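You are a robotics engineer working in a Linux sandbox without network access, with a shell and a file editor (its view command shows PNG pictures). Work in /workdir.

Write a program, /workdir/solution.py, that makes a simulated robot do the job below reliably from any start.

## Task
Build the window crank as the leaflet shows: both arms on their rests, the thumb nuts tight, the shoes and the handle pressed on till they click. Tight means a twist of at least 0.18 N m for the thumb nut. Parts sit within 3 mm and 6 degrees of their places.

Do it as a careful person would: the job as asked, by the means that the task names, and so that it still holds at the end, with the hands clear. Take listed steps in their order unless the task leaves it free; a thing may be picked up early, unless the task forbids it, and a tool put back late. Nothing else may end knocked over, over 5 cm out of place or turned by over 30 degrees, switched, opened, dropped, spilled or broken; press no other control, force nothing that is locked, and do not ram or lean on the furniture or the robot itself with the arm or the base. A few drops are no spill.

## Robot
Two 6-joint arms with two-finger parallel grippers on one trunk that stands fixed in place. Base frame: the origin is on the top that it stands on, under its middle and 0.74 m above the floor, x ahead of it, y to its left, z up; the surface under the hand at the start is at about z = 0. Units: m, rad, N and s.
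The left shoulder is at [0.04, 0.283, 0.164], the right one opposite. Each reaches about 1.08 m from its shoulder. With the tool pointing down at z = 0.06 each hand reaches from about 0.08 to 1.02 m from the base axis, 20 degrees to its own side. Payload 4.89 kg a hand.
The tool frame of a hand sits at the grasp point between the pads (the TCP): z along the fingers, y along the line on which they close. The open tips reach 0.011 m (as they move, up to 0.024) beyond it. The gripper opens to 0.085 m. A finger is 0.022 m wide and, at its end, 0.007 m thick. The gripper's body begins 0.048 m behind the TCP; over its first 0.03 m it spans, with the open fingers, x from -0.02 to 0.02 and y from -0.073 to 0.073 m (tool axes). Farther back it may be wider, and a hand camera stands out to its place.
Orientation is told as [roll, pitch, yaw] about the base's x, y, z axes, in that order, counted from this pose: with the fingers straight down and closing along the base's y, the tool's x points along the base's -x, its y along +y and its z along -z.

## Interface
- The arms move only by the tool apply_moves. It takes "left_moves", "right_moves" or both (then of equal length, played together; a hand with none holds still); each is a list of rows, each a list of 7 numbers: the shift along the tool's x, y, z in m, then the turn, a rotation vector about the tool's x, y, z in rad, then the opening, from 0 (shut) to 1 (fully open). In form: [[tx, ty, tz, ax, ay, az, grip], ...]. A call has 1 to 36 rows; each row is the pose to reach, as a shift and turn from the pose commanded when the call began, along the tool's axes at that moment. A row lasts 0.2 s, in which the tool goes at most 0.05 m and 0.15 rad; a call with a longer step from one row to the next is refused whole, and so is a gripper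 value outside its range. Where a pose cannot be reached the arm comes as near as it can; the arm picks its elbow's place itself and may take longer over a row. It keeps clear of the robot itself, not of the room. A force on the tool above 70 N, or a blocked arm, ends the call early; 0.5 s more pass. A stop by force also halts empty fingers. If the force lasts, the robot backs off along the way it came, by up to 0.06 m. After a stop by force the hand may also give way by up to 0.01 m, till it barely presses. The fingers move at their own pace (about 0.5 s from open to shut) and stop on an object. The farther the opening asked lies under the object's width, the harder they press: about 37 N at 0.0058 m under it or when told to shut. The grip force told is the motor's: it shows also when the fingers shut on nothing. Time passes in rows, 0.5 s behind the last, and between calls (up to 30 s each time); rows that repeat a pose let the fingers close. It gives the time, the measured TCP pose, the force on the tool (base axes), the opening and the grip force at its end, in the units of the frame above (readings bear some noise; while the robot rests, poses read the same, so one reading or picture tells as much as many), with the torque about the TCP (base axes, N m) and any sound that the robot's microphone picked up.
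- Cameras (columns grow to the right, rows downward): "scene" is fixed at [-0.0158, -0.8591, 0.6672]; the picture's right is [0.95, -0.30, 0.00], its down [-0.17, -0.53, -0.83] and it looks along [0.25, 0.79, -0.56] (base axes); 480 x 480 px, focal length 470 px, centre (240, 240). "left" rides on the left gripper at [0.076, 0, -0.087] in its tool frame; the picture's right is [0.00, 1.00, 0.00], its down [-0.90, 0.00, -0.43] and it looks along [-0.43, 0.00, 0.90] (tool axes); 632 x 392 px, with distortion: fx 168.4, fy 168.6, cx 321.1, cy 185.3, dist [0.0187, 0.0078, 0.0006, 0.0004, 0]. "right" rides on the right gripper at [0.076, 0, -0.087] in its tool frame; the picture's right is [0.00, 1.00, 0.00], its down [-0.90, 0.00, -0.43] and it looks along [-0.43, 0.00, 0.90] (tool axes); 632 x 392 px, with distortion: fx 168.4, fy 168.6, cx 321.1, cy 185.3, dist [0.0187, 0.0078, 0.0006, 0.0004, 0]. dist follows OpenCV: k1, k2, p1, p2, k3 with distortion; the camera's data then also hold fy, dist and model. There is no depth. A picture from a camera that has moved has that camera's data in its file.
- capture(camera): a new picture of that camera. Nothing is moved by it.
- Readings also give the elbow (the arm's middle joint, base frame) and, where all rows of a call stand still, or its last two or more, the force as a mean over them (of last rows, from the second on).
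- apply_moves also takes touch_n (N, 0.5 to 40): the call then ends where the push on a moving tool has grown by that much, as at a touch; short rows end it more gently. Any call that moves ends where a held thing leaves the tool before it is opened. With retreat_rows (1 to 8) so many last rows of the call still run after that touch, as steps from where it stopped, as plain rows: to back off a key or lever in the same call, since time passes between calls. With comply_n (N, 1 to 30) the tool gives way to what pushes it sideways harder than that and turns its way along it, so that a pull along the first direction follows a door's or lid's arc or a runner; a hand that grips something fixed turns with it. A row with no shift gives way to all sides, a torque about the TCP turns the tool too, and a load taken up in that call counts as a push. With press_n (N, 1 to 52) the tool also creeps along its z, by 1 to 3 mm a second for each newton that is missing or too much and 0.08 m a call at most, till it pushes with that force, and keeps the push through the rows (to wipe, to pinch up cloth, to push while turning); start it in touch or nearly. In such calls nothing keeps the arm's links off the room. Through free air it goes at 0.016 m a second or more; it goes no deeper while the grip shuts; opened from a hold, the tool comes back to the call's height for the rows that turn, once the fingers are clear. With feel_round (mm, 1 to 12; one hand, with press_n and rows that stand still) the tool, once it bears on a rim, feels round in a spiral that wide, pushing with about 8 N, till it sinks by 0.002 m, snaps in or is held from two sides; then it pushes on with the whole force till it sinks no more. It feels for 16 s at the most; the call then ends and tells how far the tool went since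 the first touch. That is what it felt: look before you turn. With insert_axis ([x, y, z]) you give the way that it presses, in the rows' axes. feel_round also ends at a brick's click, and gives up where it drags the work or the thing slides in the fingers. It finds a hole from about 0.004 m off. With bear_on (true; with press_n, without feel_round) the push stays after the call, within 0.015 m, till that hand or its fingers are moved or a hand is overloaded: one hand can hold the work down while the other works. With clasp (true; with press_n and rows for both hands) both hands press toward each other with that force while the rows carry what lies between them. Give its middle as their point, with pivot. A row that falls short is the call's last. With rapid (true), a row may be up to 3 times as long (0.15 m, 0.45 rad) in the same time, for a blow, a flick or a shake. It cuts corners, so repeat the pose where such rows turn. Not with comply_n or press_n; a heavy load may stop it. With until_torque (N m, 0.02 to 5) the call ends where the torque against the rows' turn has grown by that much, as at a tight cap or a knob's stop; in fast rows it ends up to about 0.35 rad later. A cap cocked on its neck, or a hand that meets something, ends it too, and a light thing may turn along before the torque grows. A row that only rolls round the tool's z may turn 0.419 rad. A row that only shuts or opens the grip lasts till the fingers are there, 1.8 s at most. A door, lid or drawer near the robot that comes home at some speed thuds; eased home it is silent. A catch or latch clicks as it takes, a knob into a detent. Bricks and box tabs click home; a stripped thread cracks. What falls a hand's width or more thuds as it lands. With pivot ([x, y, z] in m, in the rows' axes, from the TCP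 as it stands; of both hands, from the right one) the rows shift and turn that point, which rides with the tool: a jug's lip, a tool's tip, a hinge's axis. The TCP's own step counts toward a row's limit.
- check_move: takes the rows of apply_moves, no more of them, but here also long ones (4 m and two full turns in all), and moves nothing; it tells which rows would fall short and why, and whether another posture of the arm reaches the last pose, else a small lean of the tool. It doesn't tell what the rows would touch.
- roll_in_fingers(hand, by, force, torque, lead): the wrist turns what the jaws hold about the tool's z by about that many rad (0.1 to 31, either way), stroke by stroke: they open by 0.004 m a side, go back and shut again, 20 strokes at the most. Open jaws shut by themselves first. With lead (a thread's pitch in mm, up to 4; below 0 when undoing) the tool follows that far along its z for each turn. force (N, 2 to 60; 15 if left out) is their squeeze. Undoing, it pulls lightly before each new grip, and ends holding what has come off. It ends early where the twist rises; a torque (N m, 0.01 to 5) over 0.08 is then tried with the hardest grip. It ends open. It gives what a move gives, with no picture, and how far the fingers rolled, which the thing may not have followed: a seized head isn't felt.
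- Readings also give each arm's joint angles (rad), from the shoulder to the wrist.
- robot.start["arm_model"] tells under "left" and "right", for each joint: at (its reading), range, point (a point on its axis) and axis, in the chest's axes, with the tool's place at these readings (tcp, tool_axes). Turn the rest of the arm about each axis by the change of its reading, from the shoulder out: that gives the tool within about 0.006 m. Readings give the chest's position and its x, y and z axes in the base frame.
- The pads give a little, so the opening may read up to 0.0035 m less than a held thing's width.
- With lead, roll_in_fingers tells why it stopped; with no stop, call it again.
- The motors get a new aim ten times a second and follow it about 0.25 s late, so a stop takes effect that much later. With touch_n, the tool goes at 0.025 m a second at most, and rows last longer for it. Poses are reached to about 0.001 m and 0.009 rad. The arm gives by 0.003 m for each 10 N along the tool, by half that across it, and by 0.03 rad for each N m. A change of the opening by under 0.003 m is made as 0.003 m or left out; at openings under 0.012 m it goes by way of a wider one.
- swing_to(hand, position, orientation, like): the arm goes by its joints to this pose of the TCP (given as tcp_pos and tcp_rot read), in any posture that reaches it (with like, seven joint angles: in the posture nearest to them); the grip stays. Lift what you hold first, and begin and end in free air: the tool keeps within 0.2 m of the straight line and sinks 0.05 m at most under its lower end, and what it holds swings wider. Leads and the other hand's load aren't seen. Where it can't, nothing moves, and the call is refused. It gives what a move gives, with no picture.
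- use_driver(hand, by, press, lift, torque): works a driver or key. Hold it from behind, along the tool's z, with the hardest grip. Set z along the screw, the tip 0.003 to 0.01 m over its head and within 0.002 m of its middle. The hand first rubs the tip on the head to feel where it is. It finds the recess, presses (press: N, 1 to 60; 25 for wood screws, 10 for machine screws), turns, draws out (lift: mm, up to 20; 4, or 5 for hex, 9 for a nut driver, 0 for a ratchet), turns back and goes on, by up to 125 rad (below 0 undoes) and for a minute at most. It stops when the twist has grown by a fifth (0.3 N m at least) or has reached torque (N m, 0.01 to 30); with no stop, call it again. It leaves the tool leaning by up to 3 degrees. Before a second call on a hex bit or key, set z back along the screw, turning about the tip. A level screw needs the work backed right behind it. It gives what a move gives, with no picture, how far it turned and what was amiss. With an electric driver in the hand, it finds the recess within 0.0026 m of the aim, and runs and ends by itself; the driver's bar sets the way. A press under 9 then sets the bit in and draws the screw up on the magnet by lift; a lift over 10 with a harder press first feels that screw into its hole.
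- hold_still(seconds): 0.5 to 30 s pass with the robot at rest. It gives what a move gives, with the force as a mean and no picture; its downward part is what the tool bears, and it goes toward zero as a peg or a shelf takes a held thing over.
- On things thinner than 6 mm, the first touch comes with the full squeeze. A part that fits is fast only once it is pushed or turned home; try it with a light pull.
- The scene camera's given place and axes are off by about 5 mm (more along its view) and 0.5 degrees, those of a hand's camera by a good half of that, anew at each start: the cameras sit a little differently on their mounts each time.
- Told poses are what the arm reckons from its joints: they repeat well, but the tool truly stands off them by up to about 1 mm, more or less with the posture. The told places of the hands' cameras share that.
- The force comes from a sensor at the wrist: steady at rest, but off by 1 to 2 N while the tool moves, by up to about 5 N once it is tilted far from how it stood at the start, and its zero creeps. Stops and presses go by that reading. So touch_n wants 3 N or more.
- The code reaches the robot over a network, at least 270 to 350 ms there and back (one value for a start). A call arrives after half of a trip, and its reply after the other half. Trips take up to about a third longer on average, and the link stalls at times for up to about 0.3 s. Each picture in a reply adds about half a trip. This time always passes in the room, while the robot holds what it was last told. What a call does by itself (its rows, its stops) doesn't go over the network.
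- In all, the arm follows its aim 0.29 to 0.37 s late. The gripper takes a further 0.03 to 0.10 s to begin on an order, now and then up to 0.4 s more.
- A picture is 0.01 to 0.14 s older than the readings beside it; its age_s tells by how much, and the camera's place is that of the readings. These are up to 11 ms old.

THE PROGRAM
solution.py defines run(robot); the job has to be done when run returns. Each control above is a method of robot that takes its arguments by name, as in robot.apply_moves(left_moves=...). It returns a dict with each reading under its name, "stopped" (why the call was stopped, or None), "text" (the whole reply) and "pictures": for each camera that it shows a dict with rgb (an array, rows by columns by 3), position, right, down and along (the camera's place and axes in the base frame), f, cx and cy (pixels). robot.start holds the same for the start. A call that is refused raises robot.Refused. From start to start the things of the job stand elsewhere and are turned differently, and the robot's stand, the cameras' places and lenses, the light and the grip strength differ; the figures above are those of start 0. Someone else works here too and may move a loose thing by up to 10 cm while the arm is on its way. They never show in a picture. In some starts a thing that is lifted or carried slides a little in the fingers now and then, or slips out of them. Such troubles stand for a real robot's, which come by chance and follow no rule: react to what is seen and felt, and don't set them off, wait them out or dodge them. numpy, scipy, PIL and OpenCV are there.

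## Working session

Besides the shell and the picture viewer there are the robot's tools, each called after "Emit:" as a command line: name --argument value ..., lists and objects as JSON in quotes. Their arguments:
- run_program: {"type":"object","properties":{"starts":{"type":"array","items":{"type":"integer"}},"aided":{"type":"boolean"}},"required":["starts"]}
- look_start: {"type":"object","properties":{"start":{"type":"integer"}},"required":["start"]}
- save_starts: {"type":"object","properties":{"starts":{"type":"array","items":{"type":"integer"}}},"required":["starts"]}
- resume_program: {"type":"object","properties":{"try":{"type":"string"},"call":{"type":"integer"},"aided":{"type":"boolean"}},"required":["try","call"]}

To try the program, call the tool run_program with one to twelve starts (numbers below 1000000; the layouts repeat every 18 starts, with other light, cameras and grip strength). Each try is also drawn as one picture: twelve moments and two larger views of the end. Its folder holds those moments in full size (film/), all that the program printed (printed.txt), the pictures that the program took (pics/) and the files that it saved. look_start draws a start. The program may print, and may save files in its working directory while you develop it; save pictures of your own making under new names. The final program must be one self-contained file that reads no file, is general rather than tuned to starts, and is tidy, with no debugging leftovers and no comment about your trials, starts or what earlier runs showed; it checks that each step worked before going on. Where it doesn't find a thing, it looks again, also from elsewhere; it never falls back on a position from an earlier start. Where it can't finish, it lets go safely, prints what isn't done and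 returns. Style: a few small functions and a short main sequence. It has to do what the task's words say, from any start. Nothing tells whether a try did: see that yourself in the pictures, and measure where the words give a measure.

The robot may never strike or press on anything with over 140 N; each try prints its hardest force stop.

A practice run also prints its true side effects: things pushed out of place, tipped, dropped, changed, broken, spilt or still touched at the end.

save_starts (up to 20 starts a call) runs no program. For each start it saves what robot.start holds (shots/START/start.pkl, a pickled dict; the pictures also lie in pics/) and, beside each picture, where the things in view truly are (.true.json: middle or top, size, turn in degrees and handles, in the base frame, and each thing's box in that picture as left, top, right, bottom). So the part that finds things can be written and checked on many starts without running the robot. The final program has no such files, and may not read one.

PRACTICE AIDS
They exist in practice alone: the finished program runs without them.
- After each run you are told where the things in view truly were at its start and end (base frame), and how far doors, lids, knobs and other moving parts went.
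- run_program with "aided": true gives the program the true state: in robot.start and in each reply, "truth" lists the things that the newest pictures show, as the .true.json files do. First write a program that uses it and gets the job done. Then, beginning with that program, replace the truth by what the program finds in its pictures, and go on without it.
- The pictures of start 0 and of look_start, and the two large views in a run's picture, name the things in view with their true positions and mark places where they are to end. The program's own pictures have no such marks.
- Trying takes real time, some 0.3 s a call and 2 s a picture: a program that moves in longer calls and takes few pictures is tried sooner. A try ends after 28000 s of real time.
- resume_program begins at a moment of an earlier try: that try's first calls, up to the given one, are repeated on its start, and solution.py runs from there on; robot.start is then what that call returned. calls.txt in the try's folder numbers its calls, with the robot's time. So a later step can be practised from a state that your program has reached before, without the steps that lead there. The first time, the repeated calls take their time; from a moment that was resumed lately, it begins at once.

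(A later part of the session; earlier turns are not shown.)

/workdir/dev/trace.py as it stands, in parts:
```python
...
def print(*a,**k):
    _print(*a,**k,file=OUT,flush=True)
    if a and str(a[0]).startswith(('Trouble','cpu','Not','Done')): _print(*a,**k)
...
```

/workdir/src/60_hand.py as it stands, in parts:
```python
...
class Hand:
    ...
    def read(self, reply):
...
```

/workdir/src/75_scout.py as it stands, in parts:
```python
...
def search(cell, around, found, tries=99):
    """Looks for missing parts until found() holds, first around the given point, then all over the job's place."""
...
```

Emit:
resume_program --try "052_start171" --call 562 --aided true

```text
start 171: the program ran to its end; ended at 1770 s after 88 calls; force stops 0; side effects: none; picture: runs/059_start171/film.png
truly, at the start (base frame, m): crank operator base middle [0.259, 0.044, 0.056], turned 137.0 degrees; bushing middle [0.18, 0.411, 0.015], turned 149.0 degrees; gear arm middle [0.315, 0.419, 0.028], turned -173.0 degrees; bushing middle [0.202, 0.349, 0.015], turned 96.0 degrees; gear arm middle [0.326, 0.33, 0.028], turned -173.0 degrees; worm shaft middle [0.355, -0.235, 0.025], turned -90.0 degrees; gear cover middle [0.255, -0.285, 0.018], turned -90.0 degrees; slide shoe middle [0.203, 0.277, 0.016], turned 157.0 degrees; thumb nut middle [0.191, -0.351, 0.018], turned 71.0 degrees; slide shoe middle [0.155, 0.311, 0.016], turned 132.0 degrees; thumb nut middle [0.217, -0.186, 0.012], turned -11.0 degrees; crank handle middle [0.169, -0.286, 0.019], turned -20.0 degrees; leaflet middle [0.542, 0.028, 0.133], turned -89.0 degrees; gear parts board middle [0.277, 0.369, 0.011], turned -83.0 degrees; faucet body middle [0.35, 0.69, 0.071], turned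 -90.0 degrees
truly, at the end (base frame, m): crank operator base middle [0.255, 0.044, 0.056], turned 137.0 degrees; gear arm middle [0.19, 0.103, 0.085], turned 138.0 degrees; gear arm middle [0.319, -0.017, 0.085], turned -44.0 degrees; worm shaft middle [0.265, 0.054, 0.08], turned -167.0 degrees; gear cover middle [0.254, 0.043, 0.092], turned -43.0 degrees; slide shoe middle [0.368, -0.064, 0.089], turned 145.0 degrees; thumb nut middle [0.232, 0.065, 0.109], turned 129.0 degrees; slide shoe middle [0.14, 0.149, 0.089], turned 48.0 degrees; thumb nut middle [0.278, 0.022, 0.109], turned -1.0 degrees; crank handle middle [0.306, 0.098, 0.053], turned 137.0 degrees; leaflet middle [0.542, 0.028, 0.133], turned -89.0 degrees; gear parts board middle [0.277, 0.369, 0.011], turned -83.0 degrees; worm parts board middle [0.28, -0.285, 0.013], turned -90.0 degrees
Trouble: the handle slipped out of the fingers
judge arm1 arm1 wor1 cov1 sho2 nut0 sho2 nut1 han1
cpu 40 calls 650
```

Emit:
resume_program --try "052_start171" --call 562 --aided true

```text
start 171: the program ran to its end; ended at 2008 s after 190 calls; force stops 0; side effects: none; picture: runs/060_start171/film.png
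truly, at the start (base frame, m): crank operator base middle [0.259, 0.044, 0.056], turned 137.0 degrees; bushing middle [0.18, 0.411, 0.015], turned 149.0 degrees; gear arm middle [0.315, 0.419, 0.028], turned -173.0 degrees; bushing middle [0.202, 0.349, 0.015], turned 96.0 degrees; gear arm middle [0.326, 0.33, 0.028], turned -173.0 degrees; worm shaft middle [0.355, -0.235, 0.025], turned -90.0 degrees; gear cover middle [0.255, -0.285, 0.018], turned -90.0 degrees; slide shoe middle [0.203, 0.277, 0.016], turned 157.0 degrees; thumb nut middle [0.191, -0.351, 0.018], turned 71.0 degrees; slide shoe middle [0.155, 0.311, 0.016], turned 132.0 degrees; thumb nut middle [0.217, -0.186, 0.012], turned -11.0 degrees; crank handle middle [0.169, -0.286, 0.019], turned -20.0 degrees; leaflet middle [0.542, 0.028, 0.133], turned -89.0 degrees; gear parts board middle [0.277, 0.369, 0.011], turned -83.0 degrees; faucet body middle [0.35, 0.69, 0.071], turned -90.0 degrees
truly, at the end (base frame, m): crank operator base middle [0.292, 0.105, 0.056], turned 138.0 degrees; gear arm middle [0.213, 0.139, 0.083], turned 166.0 degrees; gear arm middle [0.325, 0.028, 0.083], turned -80.0 degrees; worm shaft middle [0.302, 0.116, 0.08], turned -35.0 degrees; gear cover middle [0.291, 0.104, 0.092], turned -42.0 degrees; slide shoe middle [0.338, -0.04, 0.084], turned 109.0 degrees; thumb nut middle [0.268, 0.126, 0.109], turned 130.0 degrees; slide shoe middle [0.147, 0.156, 0.084], turned 76.0 degrees; thumb nut middle [0.315, 0.083, 0.109], turned 0.0 degrees; crank handle middle [0.343, 0.16, 0.053], turned 138.0 degrees; leaflet middle [0.554, 0.03, 0.133], turned -90.0 degrees; gear parts board middle [0.277, 0.369, 0.011], turned -83.0 degrees
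Trouble: the handle slipped out of the fingers
Trouble: the handle is not on its seat
Trouble: the fingers did not close on the handle
Trouble: the handle slipped out of the fingers
judge arm29 arm37 wor0 cov1 sho81 nut1 sho61 nut1 han1
cpu 102 calls 752
```

```bash
cd /workdir && cat runs/060_start171/trace.txt | grep -v "plan handle [0-9]*s None\|   hunt" | cut -c1-250 | head -90
```

```text
== step 13 at call 562
handle
 #570 inspect handle True [ 192.6 -258.1   18.5] tilt0 5s ERR[ 0.6  1.3 -0.5] t90/0
  plan handle 0s left cost0.1 lean0/0 goal[294.5  82.3  80. ] tilt0
  #574 refit handle d[-0.1 -0.2  0. ] r[ 0.  -0.  -0.1] s0.67 ERR[ 0.4  1.2 -0.5] t90/0
  #578 refit handle held d[-0.2  0.1 -0. ] r[-0.   0.2  0.1] s0.53 ERR[1.  0.5 0.7] t90/0
  #579 picked o6.8
  #582 INJECTED drop at row 9
Trouble: the handle slipped out of the fingers
 #604 HUNT handle True b[-186.6  202.1   18.1] 24s ERR[ 0.8  1.3 -1.2] t90/180
 #610 inspect handle True [ 245.9 -195.    18.4] tilt180 6s ERR[ 0.6  1.3 -0.6] t90/180
  plan handle 0s left cost1.2 lean0/0 goal[293.2  82.8  79.8] tilt180
  #614 refit handle d[0.1 0.2 0.1] r[ 0.   0.  -0.4] s0.70 ERR[ 0.5  1.4 -0.5] t90/180
  #618 refit handle held d[-0.   0.5 -0. ] r[0.2 0.2 1.6] s0.51 ERR[ 0.  -0.1  0.6] t90/180
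  #619 picked o6.8
  #622 refit base d[0.4 0.9 0.2] r[0.  0.  0.4] s0.47 ERR[ 0.5  2.1 -0.1] t0/0
  #622 HOLD handle x25 d[ 1.   1.1 -1.5] r[0.5 1.6 0. ] ev-18>17 ERR[ 1.5  1.  -1.5] t90/178 1s
  #622 refit worm held d[-0.1  0.3  0. ] r[0.1 0.  0.9] s0.43 ERR[ 2.4 -2.  -0.2] t90/0
  #628 apply l {'touch_n': 5} p[329.6  88.6  97.1] f[ 1.1 -0.5  0.5] o6.8 stopped in row 11 (left hand): touch
  #629 apply l {'press_n': 8, 'feel_round': 4} p[319.1  77.5 108.2] f[ 2.8 -0.5 -9.3] o7.1 the left tool went since the first touch: [-0.0028, -0.003, 0.0118]
   entered -4.1
  #639 apply l {} p[306.   65.1 103.9] f[ 8.9 10.5  1.9] o7.1 heard: snap
  #643 refit base d[3.6 1.  0. ] r[-0.  0.  1.] s0.37 ERR[14.1 13.2 -0.3] t0/0
   sits handle False
  #651 refit base d[ 0.1 -1.6  0. ] r[ 0. -0.  0.] s0.36 ERR[14.2 11.5 -0.3] t0/0
   sits handle False
  #654 refit base d[ 0.5  3.6 -0.3] r[-0.   0.   0.1] s0.39 ERR[14.7 15.1 -0.6] t0/0
   sits handle False
Trouble: the handle is not on its seat
  #664 refit base d[-0.4 -2.7  0.2] r[ 0.   0.  -0.1] s0.44 ERR[ 8.1 12.1 -0.1] t0/0
   sits handle False
  #667 refit base d[ 4.5  2.8 -0.5] r[-0.  -0.  -0.1] s0.30 ERR[12.6 14.9 -0.8] t0/0
   sits handle False
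  #670 refit base d[ 3.8  0.5 -0.7] r[-0.  -0.  -0.3] s0.35 ERR[16.4 15.4 -1. ] t0/0
   sits handle False
 #689 HUNT handle True b[-126.4   48.8   56.1] 27s ERR[  25.4 -161.3    2.8] t90/101
  plan handle 1s right cost3.5 lean19/45 goal[ 242.3 -126.3   20.8] tilt165
  #693 refit handle d[ 3.2 -0.   0.2] r[-0.  -0.   2.1] s0.21 ERR[  28.1 -162.2    3. ] t90/101
Trouble: the fingers did not close on the handle
 #722 HUNT handle True b[ -0.2 -74.5  52.2] 25s ERR[ 0.1  0.1 -0.8] t90/91
  plan handle 0s right cost10.4 lean1/0 goal[328.4 137.3  63. ] tilt90
  #726 refit handle d[ 0.4  0.7 -0.4] r[-0.   0.  -1.4] s0.54 ERR[ 0.9  0.3 -1.2] t90/91
  #730 refit handle held d[0.6 0.5 0. ] r[-0.1 -0.1  1. ] s0.40 ERR[-0.3 -0.3  1.2] t90/91
  #731 picked o18.9
  #734 INJECTED drop at row 4
Trouble: the handle slipped out of the fingers
  #743 refit base d[ 0.5 -0.6  0.6] r[0.  0.  0.2] s0.45 ERR[ 0.  -0.8  0.3] t0/0
   sits handle True
== step 14 at call 743
cpu 102 calls 752
```

View /workdir/runs/060_start171/film.png

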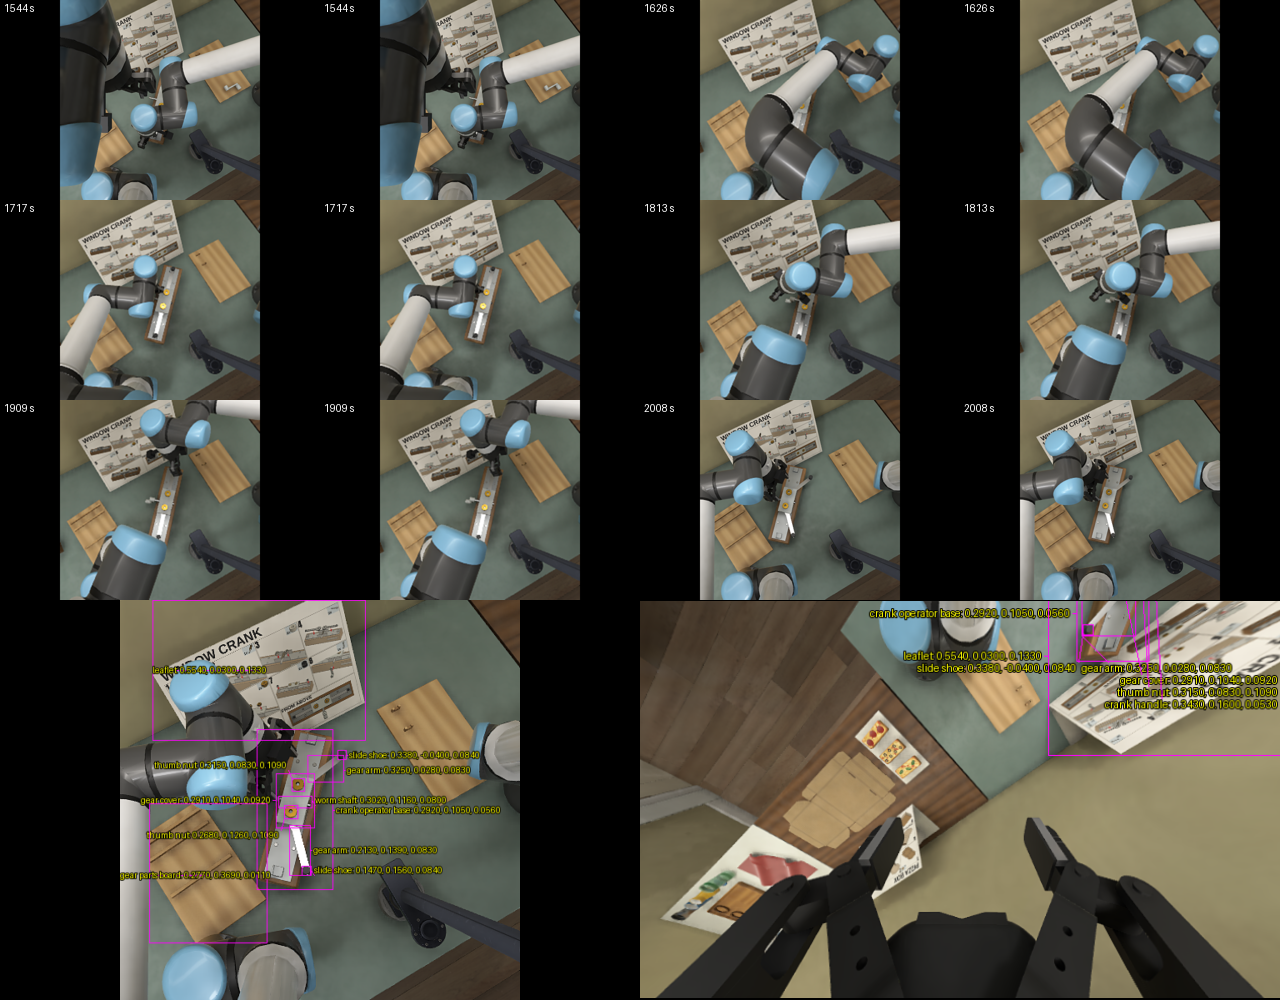

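```bash
cd /workdir; grep -h "feel_round" runs/04[2-9]*/trace.txt runs/05*/trace.txt | wc -l; for d in runs/04[2-9]* runs/05*; do awk -v d=$d '/^handle$/{f=1} f&&/feel_round|entered|snap|touch/{print d, $0}' $d/trace.txt 2>/dev/null; done | grep -A2 feel_round | cut -c1-210 | head -40
```

```text
69
runs/042_start141   #1051 apply r {'press_n': 8, 'feel_round': 4} p[ 259.9 -112.6  101.7] f[-2.1  0.   0. ] o7.1 the right tool went since the first touch: [0.0142, 0.0001, 0.0027] | stopped in row 2 (right han
runs/042_start141    entered -1.2
runs/042_start141    0.1:5:7.1   0.4:8:7.1   1.5:13:7.1  #1055 apply r {} p[ 263.  -111.9  102.5] f[-14.9  -3.6   4.8] o7.1 heard: snap
--
runs/042_start142   #1015 apply l {'press_n': 8, 'feel_round': 4} p[291.7 -39.   97.4] f[-1.3 -0.4  0.6] o7.2 the left tool went since the first touch: [0.0109, -0.0014, 0.0006] | stopped in row 2 (left hand): 
runs/042_start142    entered 0.4
runs/042_start142    0.2:5:7.2   0.4:9:7.2  #1018 apply l {} p[293.3 -39.7  97.8] f[-13.7  -2.5   3.4] o7.2 heard: snap
--
runs/047_start144   #896 apply r {'press_n': 8, 'feel_round': 4} p[262.3 -76.4  99.2] f[-8.3  0.8  0.6] o7.2 the right tool went since the first touch: [0.0018, -0.0047, 0.0004]
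runs/047_start144    entered -0.5
runs/047_start144    0.3:10:7.2   1.2:14:7.2  #899 apply r {} p[264.9 -76.3  99.9] f[-17.3   0.2   5.4] o7.2 heard: snap
--
runs/047_start145   #725 apply l {'press_n': 8, 'feel_round': 4} p[249.6  -8.5  94.5] f[-0.9 -0.3 -1.9] o7.2 the left tool went since the first touch: [0.0107, -0.0017, 0.0] | stopped in row 2 (left hand): it s
runs/047_start145    entered 0.3
runs/047_start145    0.2:3:7.2   0.6:9:7.2   1.4:13:7.2  #729 apply l {} p[252.2  -9.   95.3] f[-15.7  -0.7   3.2] o7.2 heard: snap
--
runs/047_start146   #845 apply l {'press_n': 8, 'feel_round': 4} p[289.8 -71.5  96.2] f[-1.8 -1.   1. ] o7.2 the left tool went since the first touch: [0.0113, -0.001, -0.0002] | stopped in row 2 (left hand): i
runs/047_start146    entered 0.8
runs/047_start146    0.1:5:7.2   0.4:9:7.2  #848 apply l {} p[291.2 -72.2  96.8] f[-12.1  -3.1   1.8] o7.2 heard: snap
--
runs/047_start147   #825 apply l {'press_n': 8, 'feel_round': 4} p[241.3 123.9  92.8] f[-1.9  2.3 -1.1] o7.0 the left tool went since the first touch: [0.0085, -0.0058, -0.0005] | stopped in row 2 (left hand): 
runs/047_start147    entered 0.2
runs/047_start147    0.1:4:7.0   0.6:10:7.0   1.0:17:7.0  #829 apply l {} p[243.9 122.2  92.7] f[-15.    8.5   4.5] o7.0 heard: snap
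--
runs/047_start150   #1442 apply l {'press_n': 8, 'feel_round': 4} p[277.   -5.2 100.5] f[-6.2  1.8 -3. ] o7.3 the left tool went since the first touch: [0.0013, -0.0042, 0.003]
runs/047_start150    entered -0.9
runs/047_start150    0.7:8:7.3   1.7:10:7.3   3.9:10:7.3   5.2:11:7.3  #1447 apply l {} p[283.4  -5.1 101. ] f[-12.5   4.3   1.4] o7.5 heard: snap
--
runs/049_start152   #637 apply l {'press_n': 8, 'feel_round': 4} p[258.8  -2.1 100.9] f[-2.3 -0.3 -0.3] o7.2 the left tool went since the first touch: [0.0115, -0.0018, -0.0005] | stopped in row 2 (left hand): 
runs/049_start152    entered -1.8
runs/049_start152    0.2:4:6.8   0.4:7:7.2   1.3:13:7.2  #641 apply l {} p[261.7  -2.8 102.4] f[-16.7  -2.5   5.1] o7.2 heard: snap
--
runs/049_start155   #541 apply l {'press_n': 8, 'feel_round': 4} p[316.5 -91.6  94.8] f[-1.7  0.  -0.1] o7.3 the left tool went since the first touch: [0.0108, -0.0003, -0.0005] | stopped in row 2 (left hand): 
runs/049_start155    entered 1.4
runs/049_start155    0.2:4:7.3   0.5:9:7.3   1.3:13:7.3  #545 apply l {} p[319.8 -92.4  95.5] f[-16.4  -2.7   3.7] o7.3 heard: snap
--
runs/049_start158   #658 apply l {'press_n': 8, 'feel_round': 4} p[329.9  -3.2  98.8] f[-1.6  0.   1.2] o7.2 the left tool went since the first touch: [0.0098, 0.0008, 0.0001] | stopped in row 2 (left hand): it
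runs/049_start158    entered 1.6
runs/049_start158    0.1:4:7.2   0.6:10:7.2   1.5:16:7.2  #662 apply l {} p[332.9  -3.2 100.2] f[-18.1  -3.4   6.8] o7.2 heard: snap
--
```

```bash
cd /workdir && ./py dev/show.py 060_171 618:260 622:300 643 664:all 2>&1 | tail -3; sed -n 1,200p runs/060_start171/calls.txt | sed -n '620,645p;58,82p' | head -30
```

```text
pictures 43 entries 42
58 152.3 s capture
59 153.1 s check_move
60 160.3 s apply_moves
61 160.7 s capture
62 175.3 s check_move
63 179.5 s apply_moves
64 179.9 s capture
65 180.6 s check_move
66 182.8 s apply_moves
67 183.2 s capture
68 191.6 s check_move
69 197.3 s apply_moves
70 197.8 s capture
71 198.4 s check_move
72 200.8 s apply_moves
73 201.2 s capture
74 210.5 s check_move
75 214.6 s apply_moves
76 215.1 s capture
77 216.2 s check_move
78 219.1 s apply_moves
79 219.4 s capture
80 220.4 s check_move
81 223.7 s apply_moves
82 224.1 s capture
```

View /tmp/a.png

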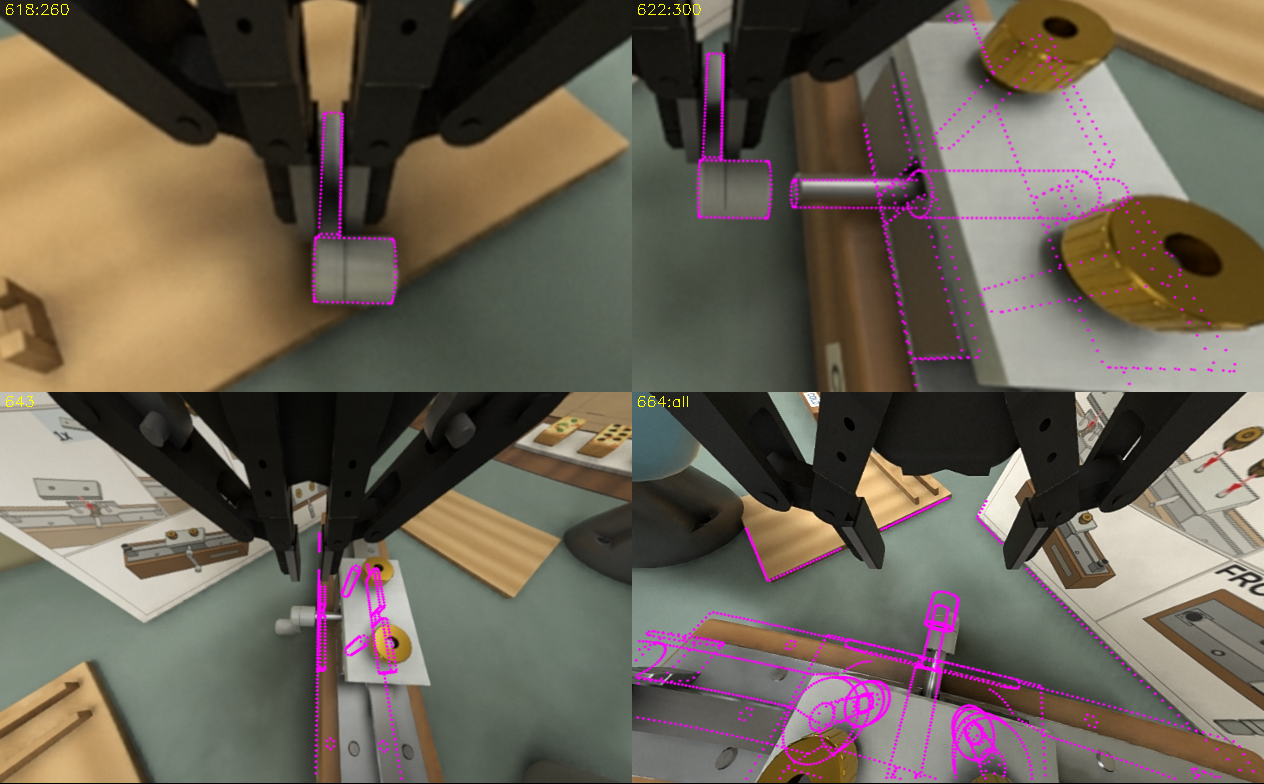

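```bash
cd /workdir && python3 - <<'E'
import re,glob,numpy as np
S=[];B=[];F=[]
for f in sorted(glob.glob('runs/04[6-9]*/trace.txt')+glob.glob('runs/05*/trace.txt')):
    t=open(f).read()
    S+=[float(x) for x in re.findall(r'refit arm held d\[[^\]]*\] r\[[^\]]*\] s([\d.]+)[^\n]*\n   pin',t)]
    B+=[float(x) for x in re.findall(r'refit base d\[[^\]]*\] r\[[^\]]*\] s([\d.]+)',t)]
    h=t.split('\nhandle\n')
    if len(h)>1:
        for m in re.finditer(r"touch: \[([^\]]*)\]",h[1]): F.append((f[5:17],m[1]))
print('arm',len(S),np.percentile(S,[0,1,5,25,50,75]));print('base',len(B),np.percentile(B,[0,1,5,25,50,75]));print(*F,sep='\n')
E
cat src/40_view.py | sed -n 60,178p
```

```text
arm 225 [0.25  0.312 0.4   0.54  0.66  0.76 ]
base 1002 [0.05 0.37 0.45 0.52 0.59 0.67]
('047_start144', '0.0018, -0.0047, 0.0004')
('047_start145', '0.0107, -0.0017, 0.0')
('047_start146', '0.0113, -0.001, -0.0002')
('047_start147', '0.0085, -0.0058, -0.0005')
('047_start150', '0.0013, -0.0042, 0.003')
('049_start152', '0.0115, -0.0018, -0.0005')
('049_start155', '0.0108, -0.0003, -0.0005')
('049_start158', '0.0098, 0.0008, 0.0001')
('049_start159', '0.0117, 0.0016, 0.0008')
('050_start163', '0.0016, -0.0033, -0.0002')
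('050_start164', '0.0106, -0.0002, -0.0003')
('050_start165', '0.0, -0.003, 0.0057')
('050_start166', '0.0102, -0.0046, -0.0003')
('052_start169', '0.0107, -0.0002, -0.0005')
('057_start171', '-0.0046, -0.0005, 0.01')
('058_start171', '-0.008, -0.0087, 0.0008')
('059_start171', '-0.0041, -0.0012, 0.0084')
        tones = cv2.GaussianBlur(cv2.transform(self.picture["rgb"].astype(np.float32), TONES), (0, 0), 0.8)
        return np.dstack([cv2.Sobel(tones, -1, *way, scale=1 / 8) for way in ((1, 0), (0, 1))])

    def faint(self):
        """The slope that an edge needs to stand out from the grain."""
        return 4 + 1.5 * np.median(np.abs(self.slopes[::3, ::3, 0]))

    def materials(self):
        return paint(self.picture["rgb"], self.hand.table_hue)

    @property
    def camera(self):
        return self.tool @ self.hand.mount

    @property
    def eye(self):
        return self.camera[:3, 3]

    def project(self, points):
        lens = self.picture
        x, y, z = np.moveaxis(carry(inv(self.camera), points), -1, 0)
        x, y = np.array([x, y]) / np.maximum(z, 1e-3)
        k1, k2, p1, p2, k3 = lens["dist"]
        r2 = np.minimum(x * x + y * y, 9)
        gain = 1 + r2 * (k1 + r2 * (k2 + r2 * k3))
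        return np.stack([lens["f"] * (x * gain + 2 * p1 * x * y + p2 * (r2 + 2 * x * x)) + lens["cx"] - 0.5,
                         lens["fy"] * (y * gain + 2 * p2 * x * y + p1 * (r2 + 2 * y * y)) + lens["cy"] - 0.5], -1)

    def hidden_by(self, shape, T, points, margin):
        eye = self.eye
        rays, offset = points - eye, T[:3, 3] - eye
        sideways = offset @ offset - (rays @ offset) ** 2 / (rays * rays).sum(1)
        hidden = sideways < (shape.size + margin) ** 2
        hidden[hidden] = shape.hides(T, points[hidden], eye, margin).any(0)
        return hidden

    def sees(self, points, border=3):
        """Which of the points are in the picture and not behind the robot or a blocker."""
        pixels = self.project(points)
        seen = ((pixels > border) & (pixels < np.array(self.picture["rgb"].shape[1::-1]) - 1 - border)).all(1)
        for shape, T in self.blockers:
            seen[seen] = ~self.hidden_by(shape, T, points[seen], 1.5 * MM)
        rays, spans = (points[seen] - self.eye).astype(np.float32), self.balls[:, :3] - self.eye
        far = np.linalg.norm(rays, axis=1, keepdims=True)
        grazing = np.sqrt(np.maximum((spans * spans).sum(1) - self.balls[:, 3] ** 2, 0))
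        seen[seen] = ~((rays / far @ spans.T.astype(np.float32) > grazing) & (far > grazing - 0.03)).any(1)
        return seen

    def edges(self, shape, T, reach):
        """Looks for the shape's edges within reach pixels of where they should be. For each point: its place,
        the pixels that it moves across its edge for a shift, the pixels that it is off, and the edge's clarity."""
        points, tangents = shape.edges(T, self.eye)
        keep = self.sees(points, reach + 2)
        keep[keep] = ~shape.hides(T, points[keep], self.eye).any(0)
        points, tangents = points[keep], tangents[keep]
        if not len(points):
            return points, points, np.zeros(0), np.zeros(0)
        pixels = self.project(points)
        rates = (self.project(points[:, None] + 1e-5 * np.eye(3)) - pixels[:, None]) / 1e-5
        normals = np.einsum("ni,nij->nj", tangents, rates) @ [[0, 1], [-1, 0]]
        normals /= np.linalg.norm(normals, axis=1, keepdims=True) + 1e-9
        offsets = np.arange(-reach - 0.5, reach + 0.6, 0.5)
        slopes = sample(self.slopes, pixels[:, None] + offsets[:, None] * normals[:, None])
        across = slopes[..., :3] * normals[:, None, :1] + slopes[..., 3:] * normals[:, None, 1:]
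        strength = np.linalg.norm(across, axis=2)
        before, here, after = strength[:, :-2], strength[:, 1:-1], strength[:, 2:]
        peaks = np.where((here >= before) & (here >= after), here * np.exp(-(offsets[1:-1] / reach) ** 2), 0)
        best = np.arange(len(points)), peaks.argmax(1)
        before, here, after = before[best], here[best], after[best]
        vertex = 0.25 * (before - after) / np.minimum(before - 2 * here + after, -1e-6)
        misses = offsets[best[1] + 1] + np.clip(vertex, -0.25, 0.25)
        square = np.minimum(here ** 2 / ((slopes[best[0], best[1] + 1] ** 2).sum(1) + 1e-6) / 0.8, 1)
        clarity = (peaks[best] > 0) * square * here ** 2 / (here ** 2 + self.faint ** 2)
        return points, np.einsum("nij,nj->ni", rates, normals), misses, clarity


def fit(shape, start, views, leeway, reaches=(4, 2.5, 1.5, 1.5), axes=np.eye(3), calibrate=False):
    """The pose near start at which the shape's edges lie on those of the views. Leeway is how far it may be off
    along and about the axes, in mm and degrees. With calibrate the camera's mount is corrected as well."""
    T, hand = start, views[0].hand
    scale = np.repeat([MM, DEG], 3)
    prior = np.zeros((12, 12))
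    prior[:6, :6] = np.kron(np.eye(2), axes.T) / (np.array(leeway) * scale)[:, None]
    prior[6:, 6:] = np.diag(1 / (np.array([3, 3, 4, 0.4, 0.4, 0.4]) * scale))
    count = 12 if calibrate else 6
    for reach in reaches:
        rows, misses, weights = [], [], []
        for view in views:
            points, rates, miss, clarity = view.edges(shape, T, reach)
            R = view.camera[:3, :3]
            rows.append(np.c_[rates, np.cross(points - T[:3, 3], rates),
                              -rates @ R, -np.cross(points - view.eye, rates) @ R])
            misses.append(miss)
            weights.append(clarity * min(1, 60 / max(len(miss), 1)) / 0.4 ** 2)
        rows, misses, weights = np.concatenate(rows)[:, :count], np.concatenate(misses), np.concatenate(weights)
        stiffness = (prior.T @ prior)[:count, :count]
        strain = np.r_[difference(T, start), difference(inv(MOUNT) @ hand.mount, np.eye(4))][:count]
        step = np.zeros(count)
        for _ in range(4):
            weighted = rows.T * (weights / (1 + ((misses - rows @ step) * 3 / reach) ** 2))
            step = np.linalg.solve(weighted @ rows + stiffness, weighted @ misses - stiffness @ strain)
        T = nudged(T, step[:6])
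        if calibrate:
            hand.mount = hand.mount @ nudged(np.eye(4), step[6:])
    return T


def support(shape, T, views):
    """For each edge point in sight, from 0 to 1, how well the views bear it out."""
    found = [view.edges(shape, T, 1.5) for view in views]
    return np.concatenate([clarity * np.exp(-(misses / 0.8) ** 2) for _, _, misses, clarity in found])


def evidence(shape, T, views):
    return (support(shape, T, views) - 0.35).sum()
```

```bash
cd /workdir && for d in runs/04[79]* runs/05*; do awk -v d=${d:5} '/^handle$/{f=1} f&&/feel_round/{print d, substr(p,1,110); print "      ", substr($0,1,260)} {p=$0}' $d/trace.txt 2>/dev/null; done | sed "s/{'press_n': 8, 'feel_round': 4}//; s/{'touch_n': 5}//; s/the [a-z]* tool went since the first touch/went/; s/stopped in row//"
```

```text
047_start144   #895 apply r  p[250.2 -71.6  98.3] f[0.6 0.5 0. ] o6.8  11 (right hand): touch
         #896 apply r  p[262.3 -76.4  99.2] f[-8.3  0.8  0.6] o7.2 went: [0.0018, -0.0047, 0.0004]
047_start145   #724 apply l  p[238.6  -7.   94.3] f[-0.2 -0.6 -1.1] o6.8  11 (left hand): touch
         #725 apply l  p[249.6  -8.5  94.5] f[-0.9 -0.3 -1.9] o7.2 went: [0.0107, -0.0017, 0.0] |  2 (left hand): it sank and bears again, or is held from two sides
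047_start146   #844 apply l  p[277.8 -70.5  96.2] f[ 0.2 -0.5  0.7] o6.8  11 (left hand): touch
         #845 apply l  p[289.8 -71.5  96.2] f[-1.8 -1.   1. ] o7.2 went: [0.0113, -0.001, -0.0002] |  2 (left hand): it sank and bears again, or is held from two sides
047_start147   #824 apply l  p[232.2 130.3  93. ] f[ 0.5  2.2 -1. ] o6.6  9 (left hand): touch
         #825 apply l  p[241.3 123.9  92.8] f[-1.9  2.3 -1.1] o7.0 went: [0.0085, -0.0058, -0.0005] |  2 (left hand): it sank and bears again, or is held from two sides
047_start150   #1441 apply l  p[265.   -0.5  97.5] f[ 1.1 -0.1  0.3] o7.3  11 (left hand): touc
         #1442 apply l  p[277.   -5.2 100.5] f[-6.2  1.8 -3. ] o7.3 went: [0.0013, -0.0042, 0.003]
049_start152   #636 apply l  p[247.3  -0.5 101.4] f[-0.7  0.1 -0.5] o6.8  12 (left hand): touch
         #637 apply l  p[258.8  -2.1 100.9] f[-2.3 -0.3 -0.3] o7.2 went: [0.0115, -0.0018, -0.0005] |  2 (left hand): it sank and bears again, or is held from two sides
049_start155   #540 apply l  p[305.5 -91.3  94.8] f[ 1.7 -1.8 -1.1] o6.7  10 (left hand): touch
         #541 apply l  p[316.5 -91.6  94.8] f[-1.7  0.  -0.1] o7.3 went: [0.0108, -0.0003, -0.0005] |  2 (left hand): it sank and bears again, or is held from two sides
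049_start158   #657 apply l  p[319.2  -4.3  98.4] f[-0.5  0.2  1.3] o6.8  9 (left hand): touch
         #658 apply l  p[329.9  -3.2  98.8] f[-1.6  0.   1.2] o7.2 went: [0.0098, 0.0008, 0.0001] |  2 (left hand): it sank and bears again, or is held from two sides
049_start159   #595 apply r  p[ 245.6 -109.7   96.5] f[-1.3 -0.6 -0.3] o6.8  12 (right hand): t
         #596 apply r  p[ 257.6 -108.1   97.5] f[-2.3  0.1 -0.4] o7.2 went: [0.0117, 0.0016, 0.0008] |  2 (right hand): it sank and bears again, or is held from two sides
050_start163   #554 apply l  p[238.4  -7.8  94.2] f[-0.5 -1.2  0.2] o6.7  11 (left hand): touch
         #555 apply l  p[250.1 -11.8  94.2] f[-6.6  5.8  1.1] o7.2 went: [0.0016, -0.0033, -0.0002]
050_start164   #543 apply l  p[278.7 -71.   98.5] f[-1.1 -0.9 -0.8] o6.9  13 (left hand): touch
         #544 apply l  p[289.8 -71.7  98.6] f[-3.1 -0.8  0. ] o7.3 went: [0.0106, -0.0002, -0.0003] |  2 (left hand): it sank and bears again, or is held from two sides
050_start165   #597 apply l  p[233.9 133.1  96.6] f[-0.6 -0.1  1. ] o6.6  12 (left hand): touch
         #598 apply l  p[243.1 124.2 102.6] f[-6.7  4.1 -0.3] o7.3 went: [0.0, -0.003, 0.0057]
050_start166   #515 apply l  p[231.1  21.6  98.8] f[-1.5 -0.2 -0.9] o6.8  10 (left hand): touch
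         #516 apply l  p[241.9  16.4  98.6] f[-2.8  0.6 -0.8] o7.2 went: [0.0102, -0.0046, -0.0003] |  2 (left hand): it sank and bears again, or is held from two sides
052_start169   #587 apply l  p[ 270.4 -102.4   95.1] f[0.1 0.3 1.3] o6.7  10 (left hand): touch
         #588 apply l  p[ 281.1 -102.9   94.1] f[-2.   1.   1.7] o7.2 went: [0.0107, -0.0002, -0.0005] |  2 (left hand): it sank and bears again, or is held from two sides
057_start171   #628 apply l  p[329.8  87.6  97.4] f[ 1.2 -0.3  0.5] o6.8  11 (left hand): touch
         #629 apply l  p[317.9  79.4 107.1] f[ 5.5  2.5 -4.1] o7.1 went: [-0.0046, -0.0005, 0.01]
058_start171   #654 apply l  p[329.8  88.3  96.3] f[ 0.8 -1.1  0. ] o6.8  11 (left hand): touch
         #655 apply l  p[321.8  79.7  96.7] f[2.9 1.6 0.3] o7.1 went: [-0.008, -0.0087, 0.0008] |  2 (left hand): it sank and bears again, or is held from two sides
059_start171   #629 apply l  p[295.  119.5  96.9] f[ 0.9 -0.7 -0.3] o6.8  11 (left hand): touch
         #630 apply l  p[283.1 110.9 104.8] f[10.3 -4.9 -6.3] o7.1 went: [-0.0041, -0.0012, 0.0084]
```

```bash
cd /workdir && python3 - <<'E'
import re,glob,numpy as np
for f in sorted(glob.glob('runs/04[6-9]*/trace.txt')+glob.glob('runs/05*/trace.txt')):
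    step='';L=open(f).read().split('\n')
    for i,l in enumerate(L):
        if l and l[0].isalpha() and not l.startswith(('Trouble','cpu')): step=l
        if 'feel_round' in l and step!='handle':
            print(f[5:17],step[:14],re.search(r'f\[[^\]]*\]',L[i-1])[0] if 'f[' in L[i-1] else '',l.split('o')[-1][:0],re.sub(r'.*?(f\[[^\]]*\]).*?touch:',r'\1',l)[:150],L[i+1].strip()[:14])
E
```

```text
047_start135 shoe on f[ 0.1  0.9 -0.1]  f[0.1 0.7 1.2] [-0.0002, -0.0004, -0.0061] | stopped in row 2 (right hand): it sank and bears again, or is held from two sides entered 3.9
047_start139 bushing f[-1.4 -0.2  0.2]  f[-0.3 -0.9  0.6] [-0.0009, 0.0001, -0.0336] | stopped in row 2 (right hand): it sank and bears again, or is held from two sides entered 0.6
047_start139 shoe on f[0.2 0.4 1.2]  f[-0.4 -1.5  1. ] [-0.0014, 0.0024, 0.0003] | stopped in row 2 (left hand): it sank and bears again, or is held from two sides entered 2.1
047_start144 bushing f[-0.3 -0.4 -0.3]  f[ 0.  -1.5  0.3] [-0.0001, 0.0002, -0.0336] | stopped in row 2 (left hand): it sank and bears again, or is held from two sides entered 1.1
047_start144 shoe on f[1.1 0.  1.1]  f[0.7 1.8 0.7] [0.0016, -0.0024, 0.0003] | stopped in row 2 (right hand): it sank and bears again, or is held from two sides entered 1.8
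047_start145 shoe on f[0.6 0.7 0. ]  f[0.3 0.  0.6] [-0.001, 0.0022, 0.0004] | stopped in row 2 (left hand): it sank and bears again, or is held from two sides entered 2.6
047_start145 shoe on f[-0.4 -0.4 -0.1]  f[-0.2 -0.3  1. ] [0.0008, -0.0001, -0.0075] | stopped in row 2 (right hand): it sank and bears again, or is held from two sides entered 2.7
047_start146 arm f[0.7 1.2 0.4]  f[ 1.9 -0.4  1.7] [-0.0001, 0.0004, -0.0324] | stopped in row 2 (left hand): it sank and bears again, or is held from two sides entered -2.8
047_start146 shoe on f[ 1.  -0.5  0.9]  f[3.  5.5 8.1] [-0.0022, -0.0018, -0.0004] entered 0.9
047_start147 arm f[ 0.9  0.2 -0.6]  f[0.2 1.8 0.5] [-0.0003, -0.0003, -0.0213] | stopped in row 2 (left hand): it sank and bears again, or is held from two sides entered -1.1
047_start147 shoe on f[ 0.6  2.1 -0.8]  f[ 0.9  3.8 -1.6] [-0.0002, -0.0032, 0.0003] | stopped in row 2 (left hand): it sank and bears again, or is held from two sides entered 1.0
047_start149 shoe on f[0.3 0.9 1.1]  f[-0.3  2.1  2.2] [-0.0058, -0.0006, -0.0007] | stopped in row 2 (right hand): it sank and bears again, or is held from two sides entered 2.7
047_start150 arm f[ 0.8  0.3 -0.1]  f[0.3 0.5 0.5] [0.0, 0.0013, -0.0375] | stopped in row 2 (left hand): it sank and bears again, or is held from two sides entered -1.0
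047_start150 shoe on f[-1.4 -0.6  0.5]  f[-0.8  0.2  1.4] [0.0013, -0.0016, 0.0002] | stopped in row 2 (right hand): it sank and bears again, or is held from two sides entered 1.8
049_start152 thumb nut on f[-0.1 -0.3  0.2]  f[-2.4 14.7  0.8] [-0.0003, -0.0015, -0.0015] entered 6.0
049_start152 shoe on f[0.7 0.1 0.2]  f[ 2.6 -0.9  1. ] [-0.0017, 0.0016, 0.0003] | stopped in row 2 (right hand): it sank and bears again, or is held from two sides entered 1.9
049_start152 shoe on f[ 1.1 -0.1  0.2]  f[0.6 0.2 1.6] [-0.001, -0.0006, -0.0072] | stopped in row 2 (right hand): it sank and bears again, or is held from two sides entered 1.8
049_start153 bushing f[ 0.7 -0.3  0.2]  f[ 0.9 -0.2  1.4] [-0.0004, 0.0005, -0.0019] | head pan, tilt: [0.061, 1.143] | stopped in row 2 (right hand): it sank and bears again, or is held fro entered 2.7
049_start153 shoe on f[ 0.  -0.3  0.1]  f[-0.5  0.   1.2] [-0.0011, -0.0035, -0.0005] | head pan, tilt: [0.061, 1.143] | stopped in row 2 (right hand): it sank and bears again, or is held fr entered 0.6
049_start154 shoe on f[ 0.6 -0.1 -0.9]  f[ 0.6 -0.7  0.3] [-0.0015, 0.0004, -0.0066] | stopped in row 2 (right hand): it sank and bears again, or is held from two sides entered 1.6
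049_start155 shoe on f[ 0.6 -0.8  0.6]  f[-0.1 -0.6  2.2] [0.0001, 0.0003, -0.0068] | stopped in row 2 (right hand): it sank and bears again, or is held from two sides entered 1.8
049_start156 shoe on f[1.2 0.2 0.6]  f[1.  0.5 2.1] [0.0004, -0.0006, -0.0074] | stopped in row 2 (left hand): it sank and bears again, or is held from two sides entered 2.1
049_start156 shoe on f[-0.1 -0.3  1.3]  f[-0.8  0.9  1.7] [0.0075, -0.0023, -0.0007] | stopped in row 2 (right hand): it sank and bears again, or is held from two sides entered 1.2
049_start157 arm f[ 0.5  0.3 -0.3]  f[ 0.7 -0.2  1.6] [-0.0009, 0.0011, -0.0307] | stopped in row 2 (right hand): it sank and bears again, or is held from two sides entered -0.3
049_start157 shoe on f[ 0.4 -0.7  0.6]  f[0.3 0.5 2.7] [-0.0006, 0.0008, -0.0071] | stopped in row 2 (left hand): it sank and bears again, or is held from two sides entered 2.7
049_start158 shoe on f[-0.7  1.1  1.6]  f[-0.3  1.3  2.5] [0.0002, -0.0007, -0.007] | stopped in row 2 (left hand): it sank and bears again, or is held from two sides entered 1.7
049_start159 bushing f[-0.9  0.2  0.4]  f[-0.7 -0.8  0.9] [-0.0004, -0.0007, -0.0031] | stopped in row 2 (right hand): it sank and bears again, or is held from two sides entered 1.4
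049_start159 arm f[-0.8 -0.1  1.4]  f[-0.9  1.5  1.5] [0.001, -0.0014, -0.0001] | stopped in row 2 (right hand): it sank and bears again, or is held from two sides entered 0.1
049_start159 arm f[0.3 0.7 0.1]  f[-0.3 -0.3  1.6] [0.0, 0.0005, -0.0332] | stopped in row 2 (right hand): it sank and bears again, or is held from two sides entered -1.0
050_start160 thumb nut on f[-0.1  1.  -0.9]  f[ 2.   0.8 -0.1] [-0.0003, 0.0, -0.0002] | stopped in row 2 (left hand): it sank and bears again, or is held from two sides entered 8.7
050_start160 shoe on f[-0.6  1.1  0.9]  f[-0.1  1.4  1.7] [-0.0002, 0.0006, -0.0071] | stopped in row 2 (left hand): it sank and bears again, or is held from two sides entered 1.6
050_start161 bushing f[-0.4 -0.5 -0.8]  f[-0.9  1.1  0.3] [-0.0002, -0.0012, -0.0003] | stopped in row 2 (right hand): it sank and bears again, or is held from two sides entered -0.2
050_start161 shoe on f[-0.7  0.5 -0.5]  f[-1.1  1.8  1.2] [0.0048, -0.0047, 0.0] | stopped in row 2 (right hand): it sank and bears again, or is held from two sides entered 1.5
050_start161 shoe on f[-1.1  0.5 -0.5]  f[-1.8  0.2  1.2] [-0.0003, 0.0001, -0.0073] | stopped in row 2 (right hand): it sank and bears again, or is held from two sides entered 2.6
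050_start162 shoe on f[-1.5  1.5  1. ]  f[-1.6  1.1  3.9] [-0.0005, 0.0003, -0.007] | stopped in row 2 (left hand): it sank and bears again, or is held from two sides entered 1.6
050_start164 shoe on f[ 0.6 -0.4 -0.7]  f[-0.1 -0.1  0.4] [-0.0001, -0.0004, -0.007] | stopped in row 2 (left hand): it sank and bears again, or is held from two sides entered 1.5
050_start165 shoe on f[-0.4 -0.2  1.2]  f[-0.4 -0.3  3.1] [-0.0002, -0.0005, -0.0066] | stopped in row 2 (left hand): it sank and bears again, or is held from two sides entered 0.3
050_start166 shoe on f[1.  0.  0.7]  f[ 1.3 -0.9  0.9] [0.0003, 0.0002, -0.007] | stopped in row 2 (right hand): it sank and bears again, or is held from two sides entered 1.7
050_start168 shoe on f[-0.1  0.7  0.6]  f[0.3 2.1 1.6] [0.0062, -0.002, 0.0003] | stopped in row 2 (right hand): it sank and bears again, or is held from two sides entered 0.5
053_start177 second arm f[ 0.4  2.9 -0.8]  f[ 0.5  0.8 -0.6] [-0.0002, 0.0016, -0.0368] | stopped in row 2 (right hand): it sank and bears again, or is held from two sides entered -0.9
053_start177 second shoe f[ 1.4  1.9 -1.9]  f[ 1.5  2.  -0.7] [-0.0001, 0.0001, -0.0064] | stopped in row 2 (right hand): it sank and bears again, or is held from two sides entered 2.3
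```

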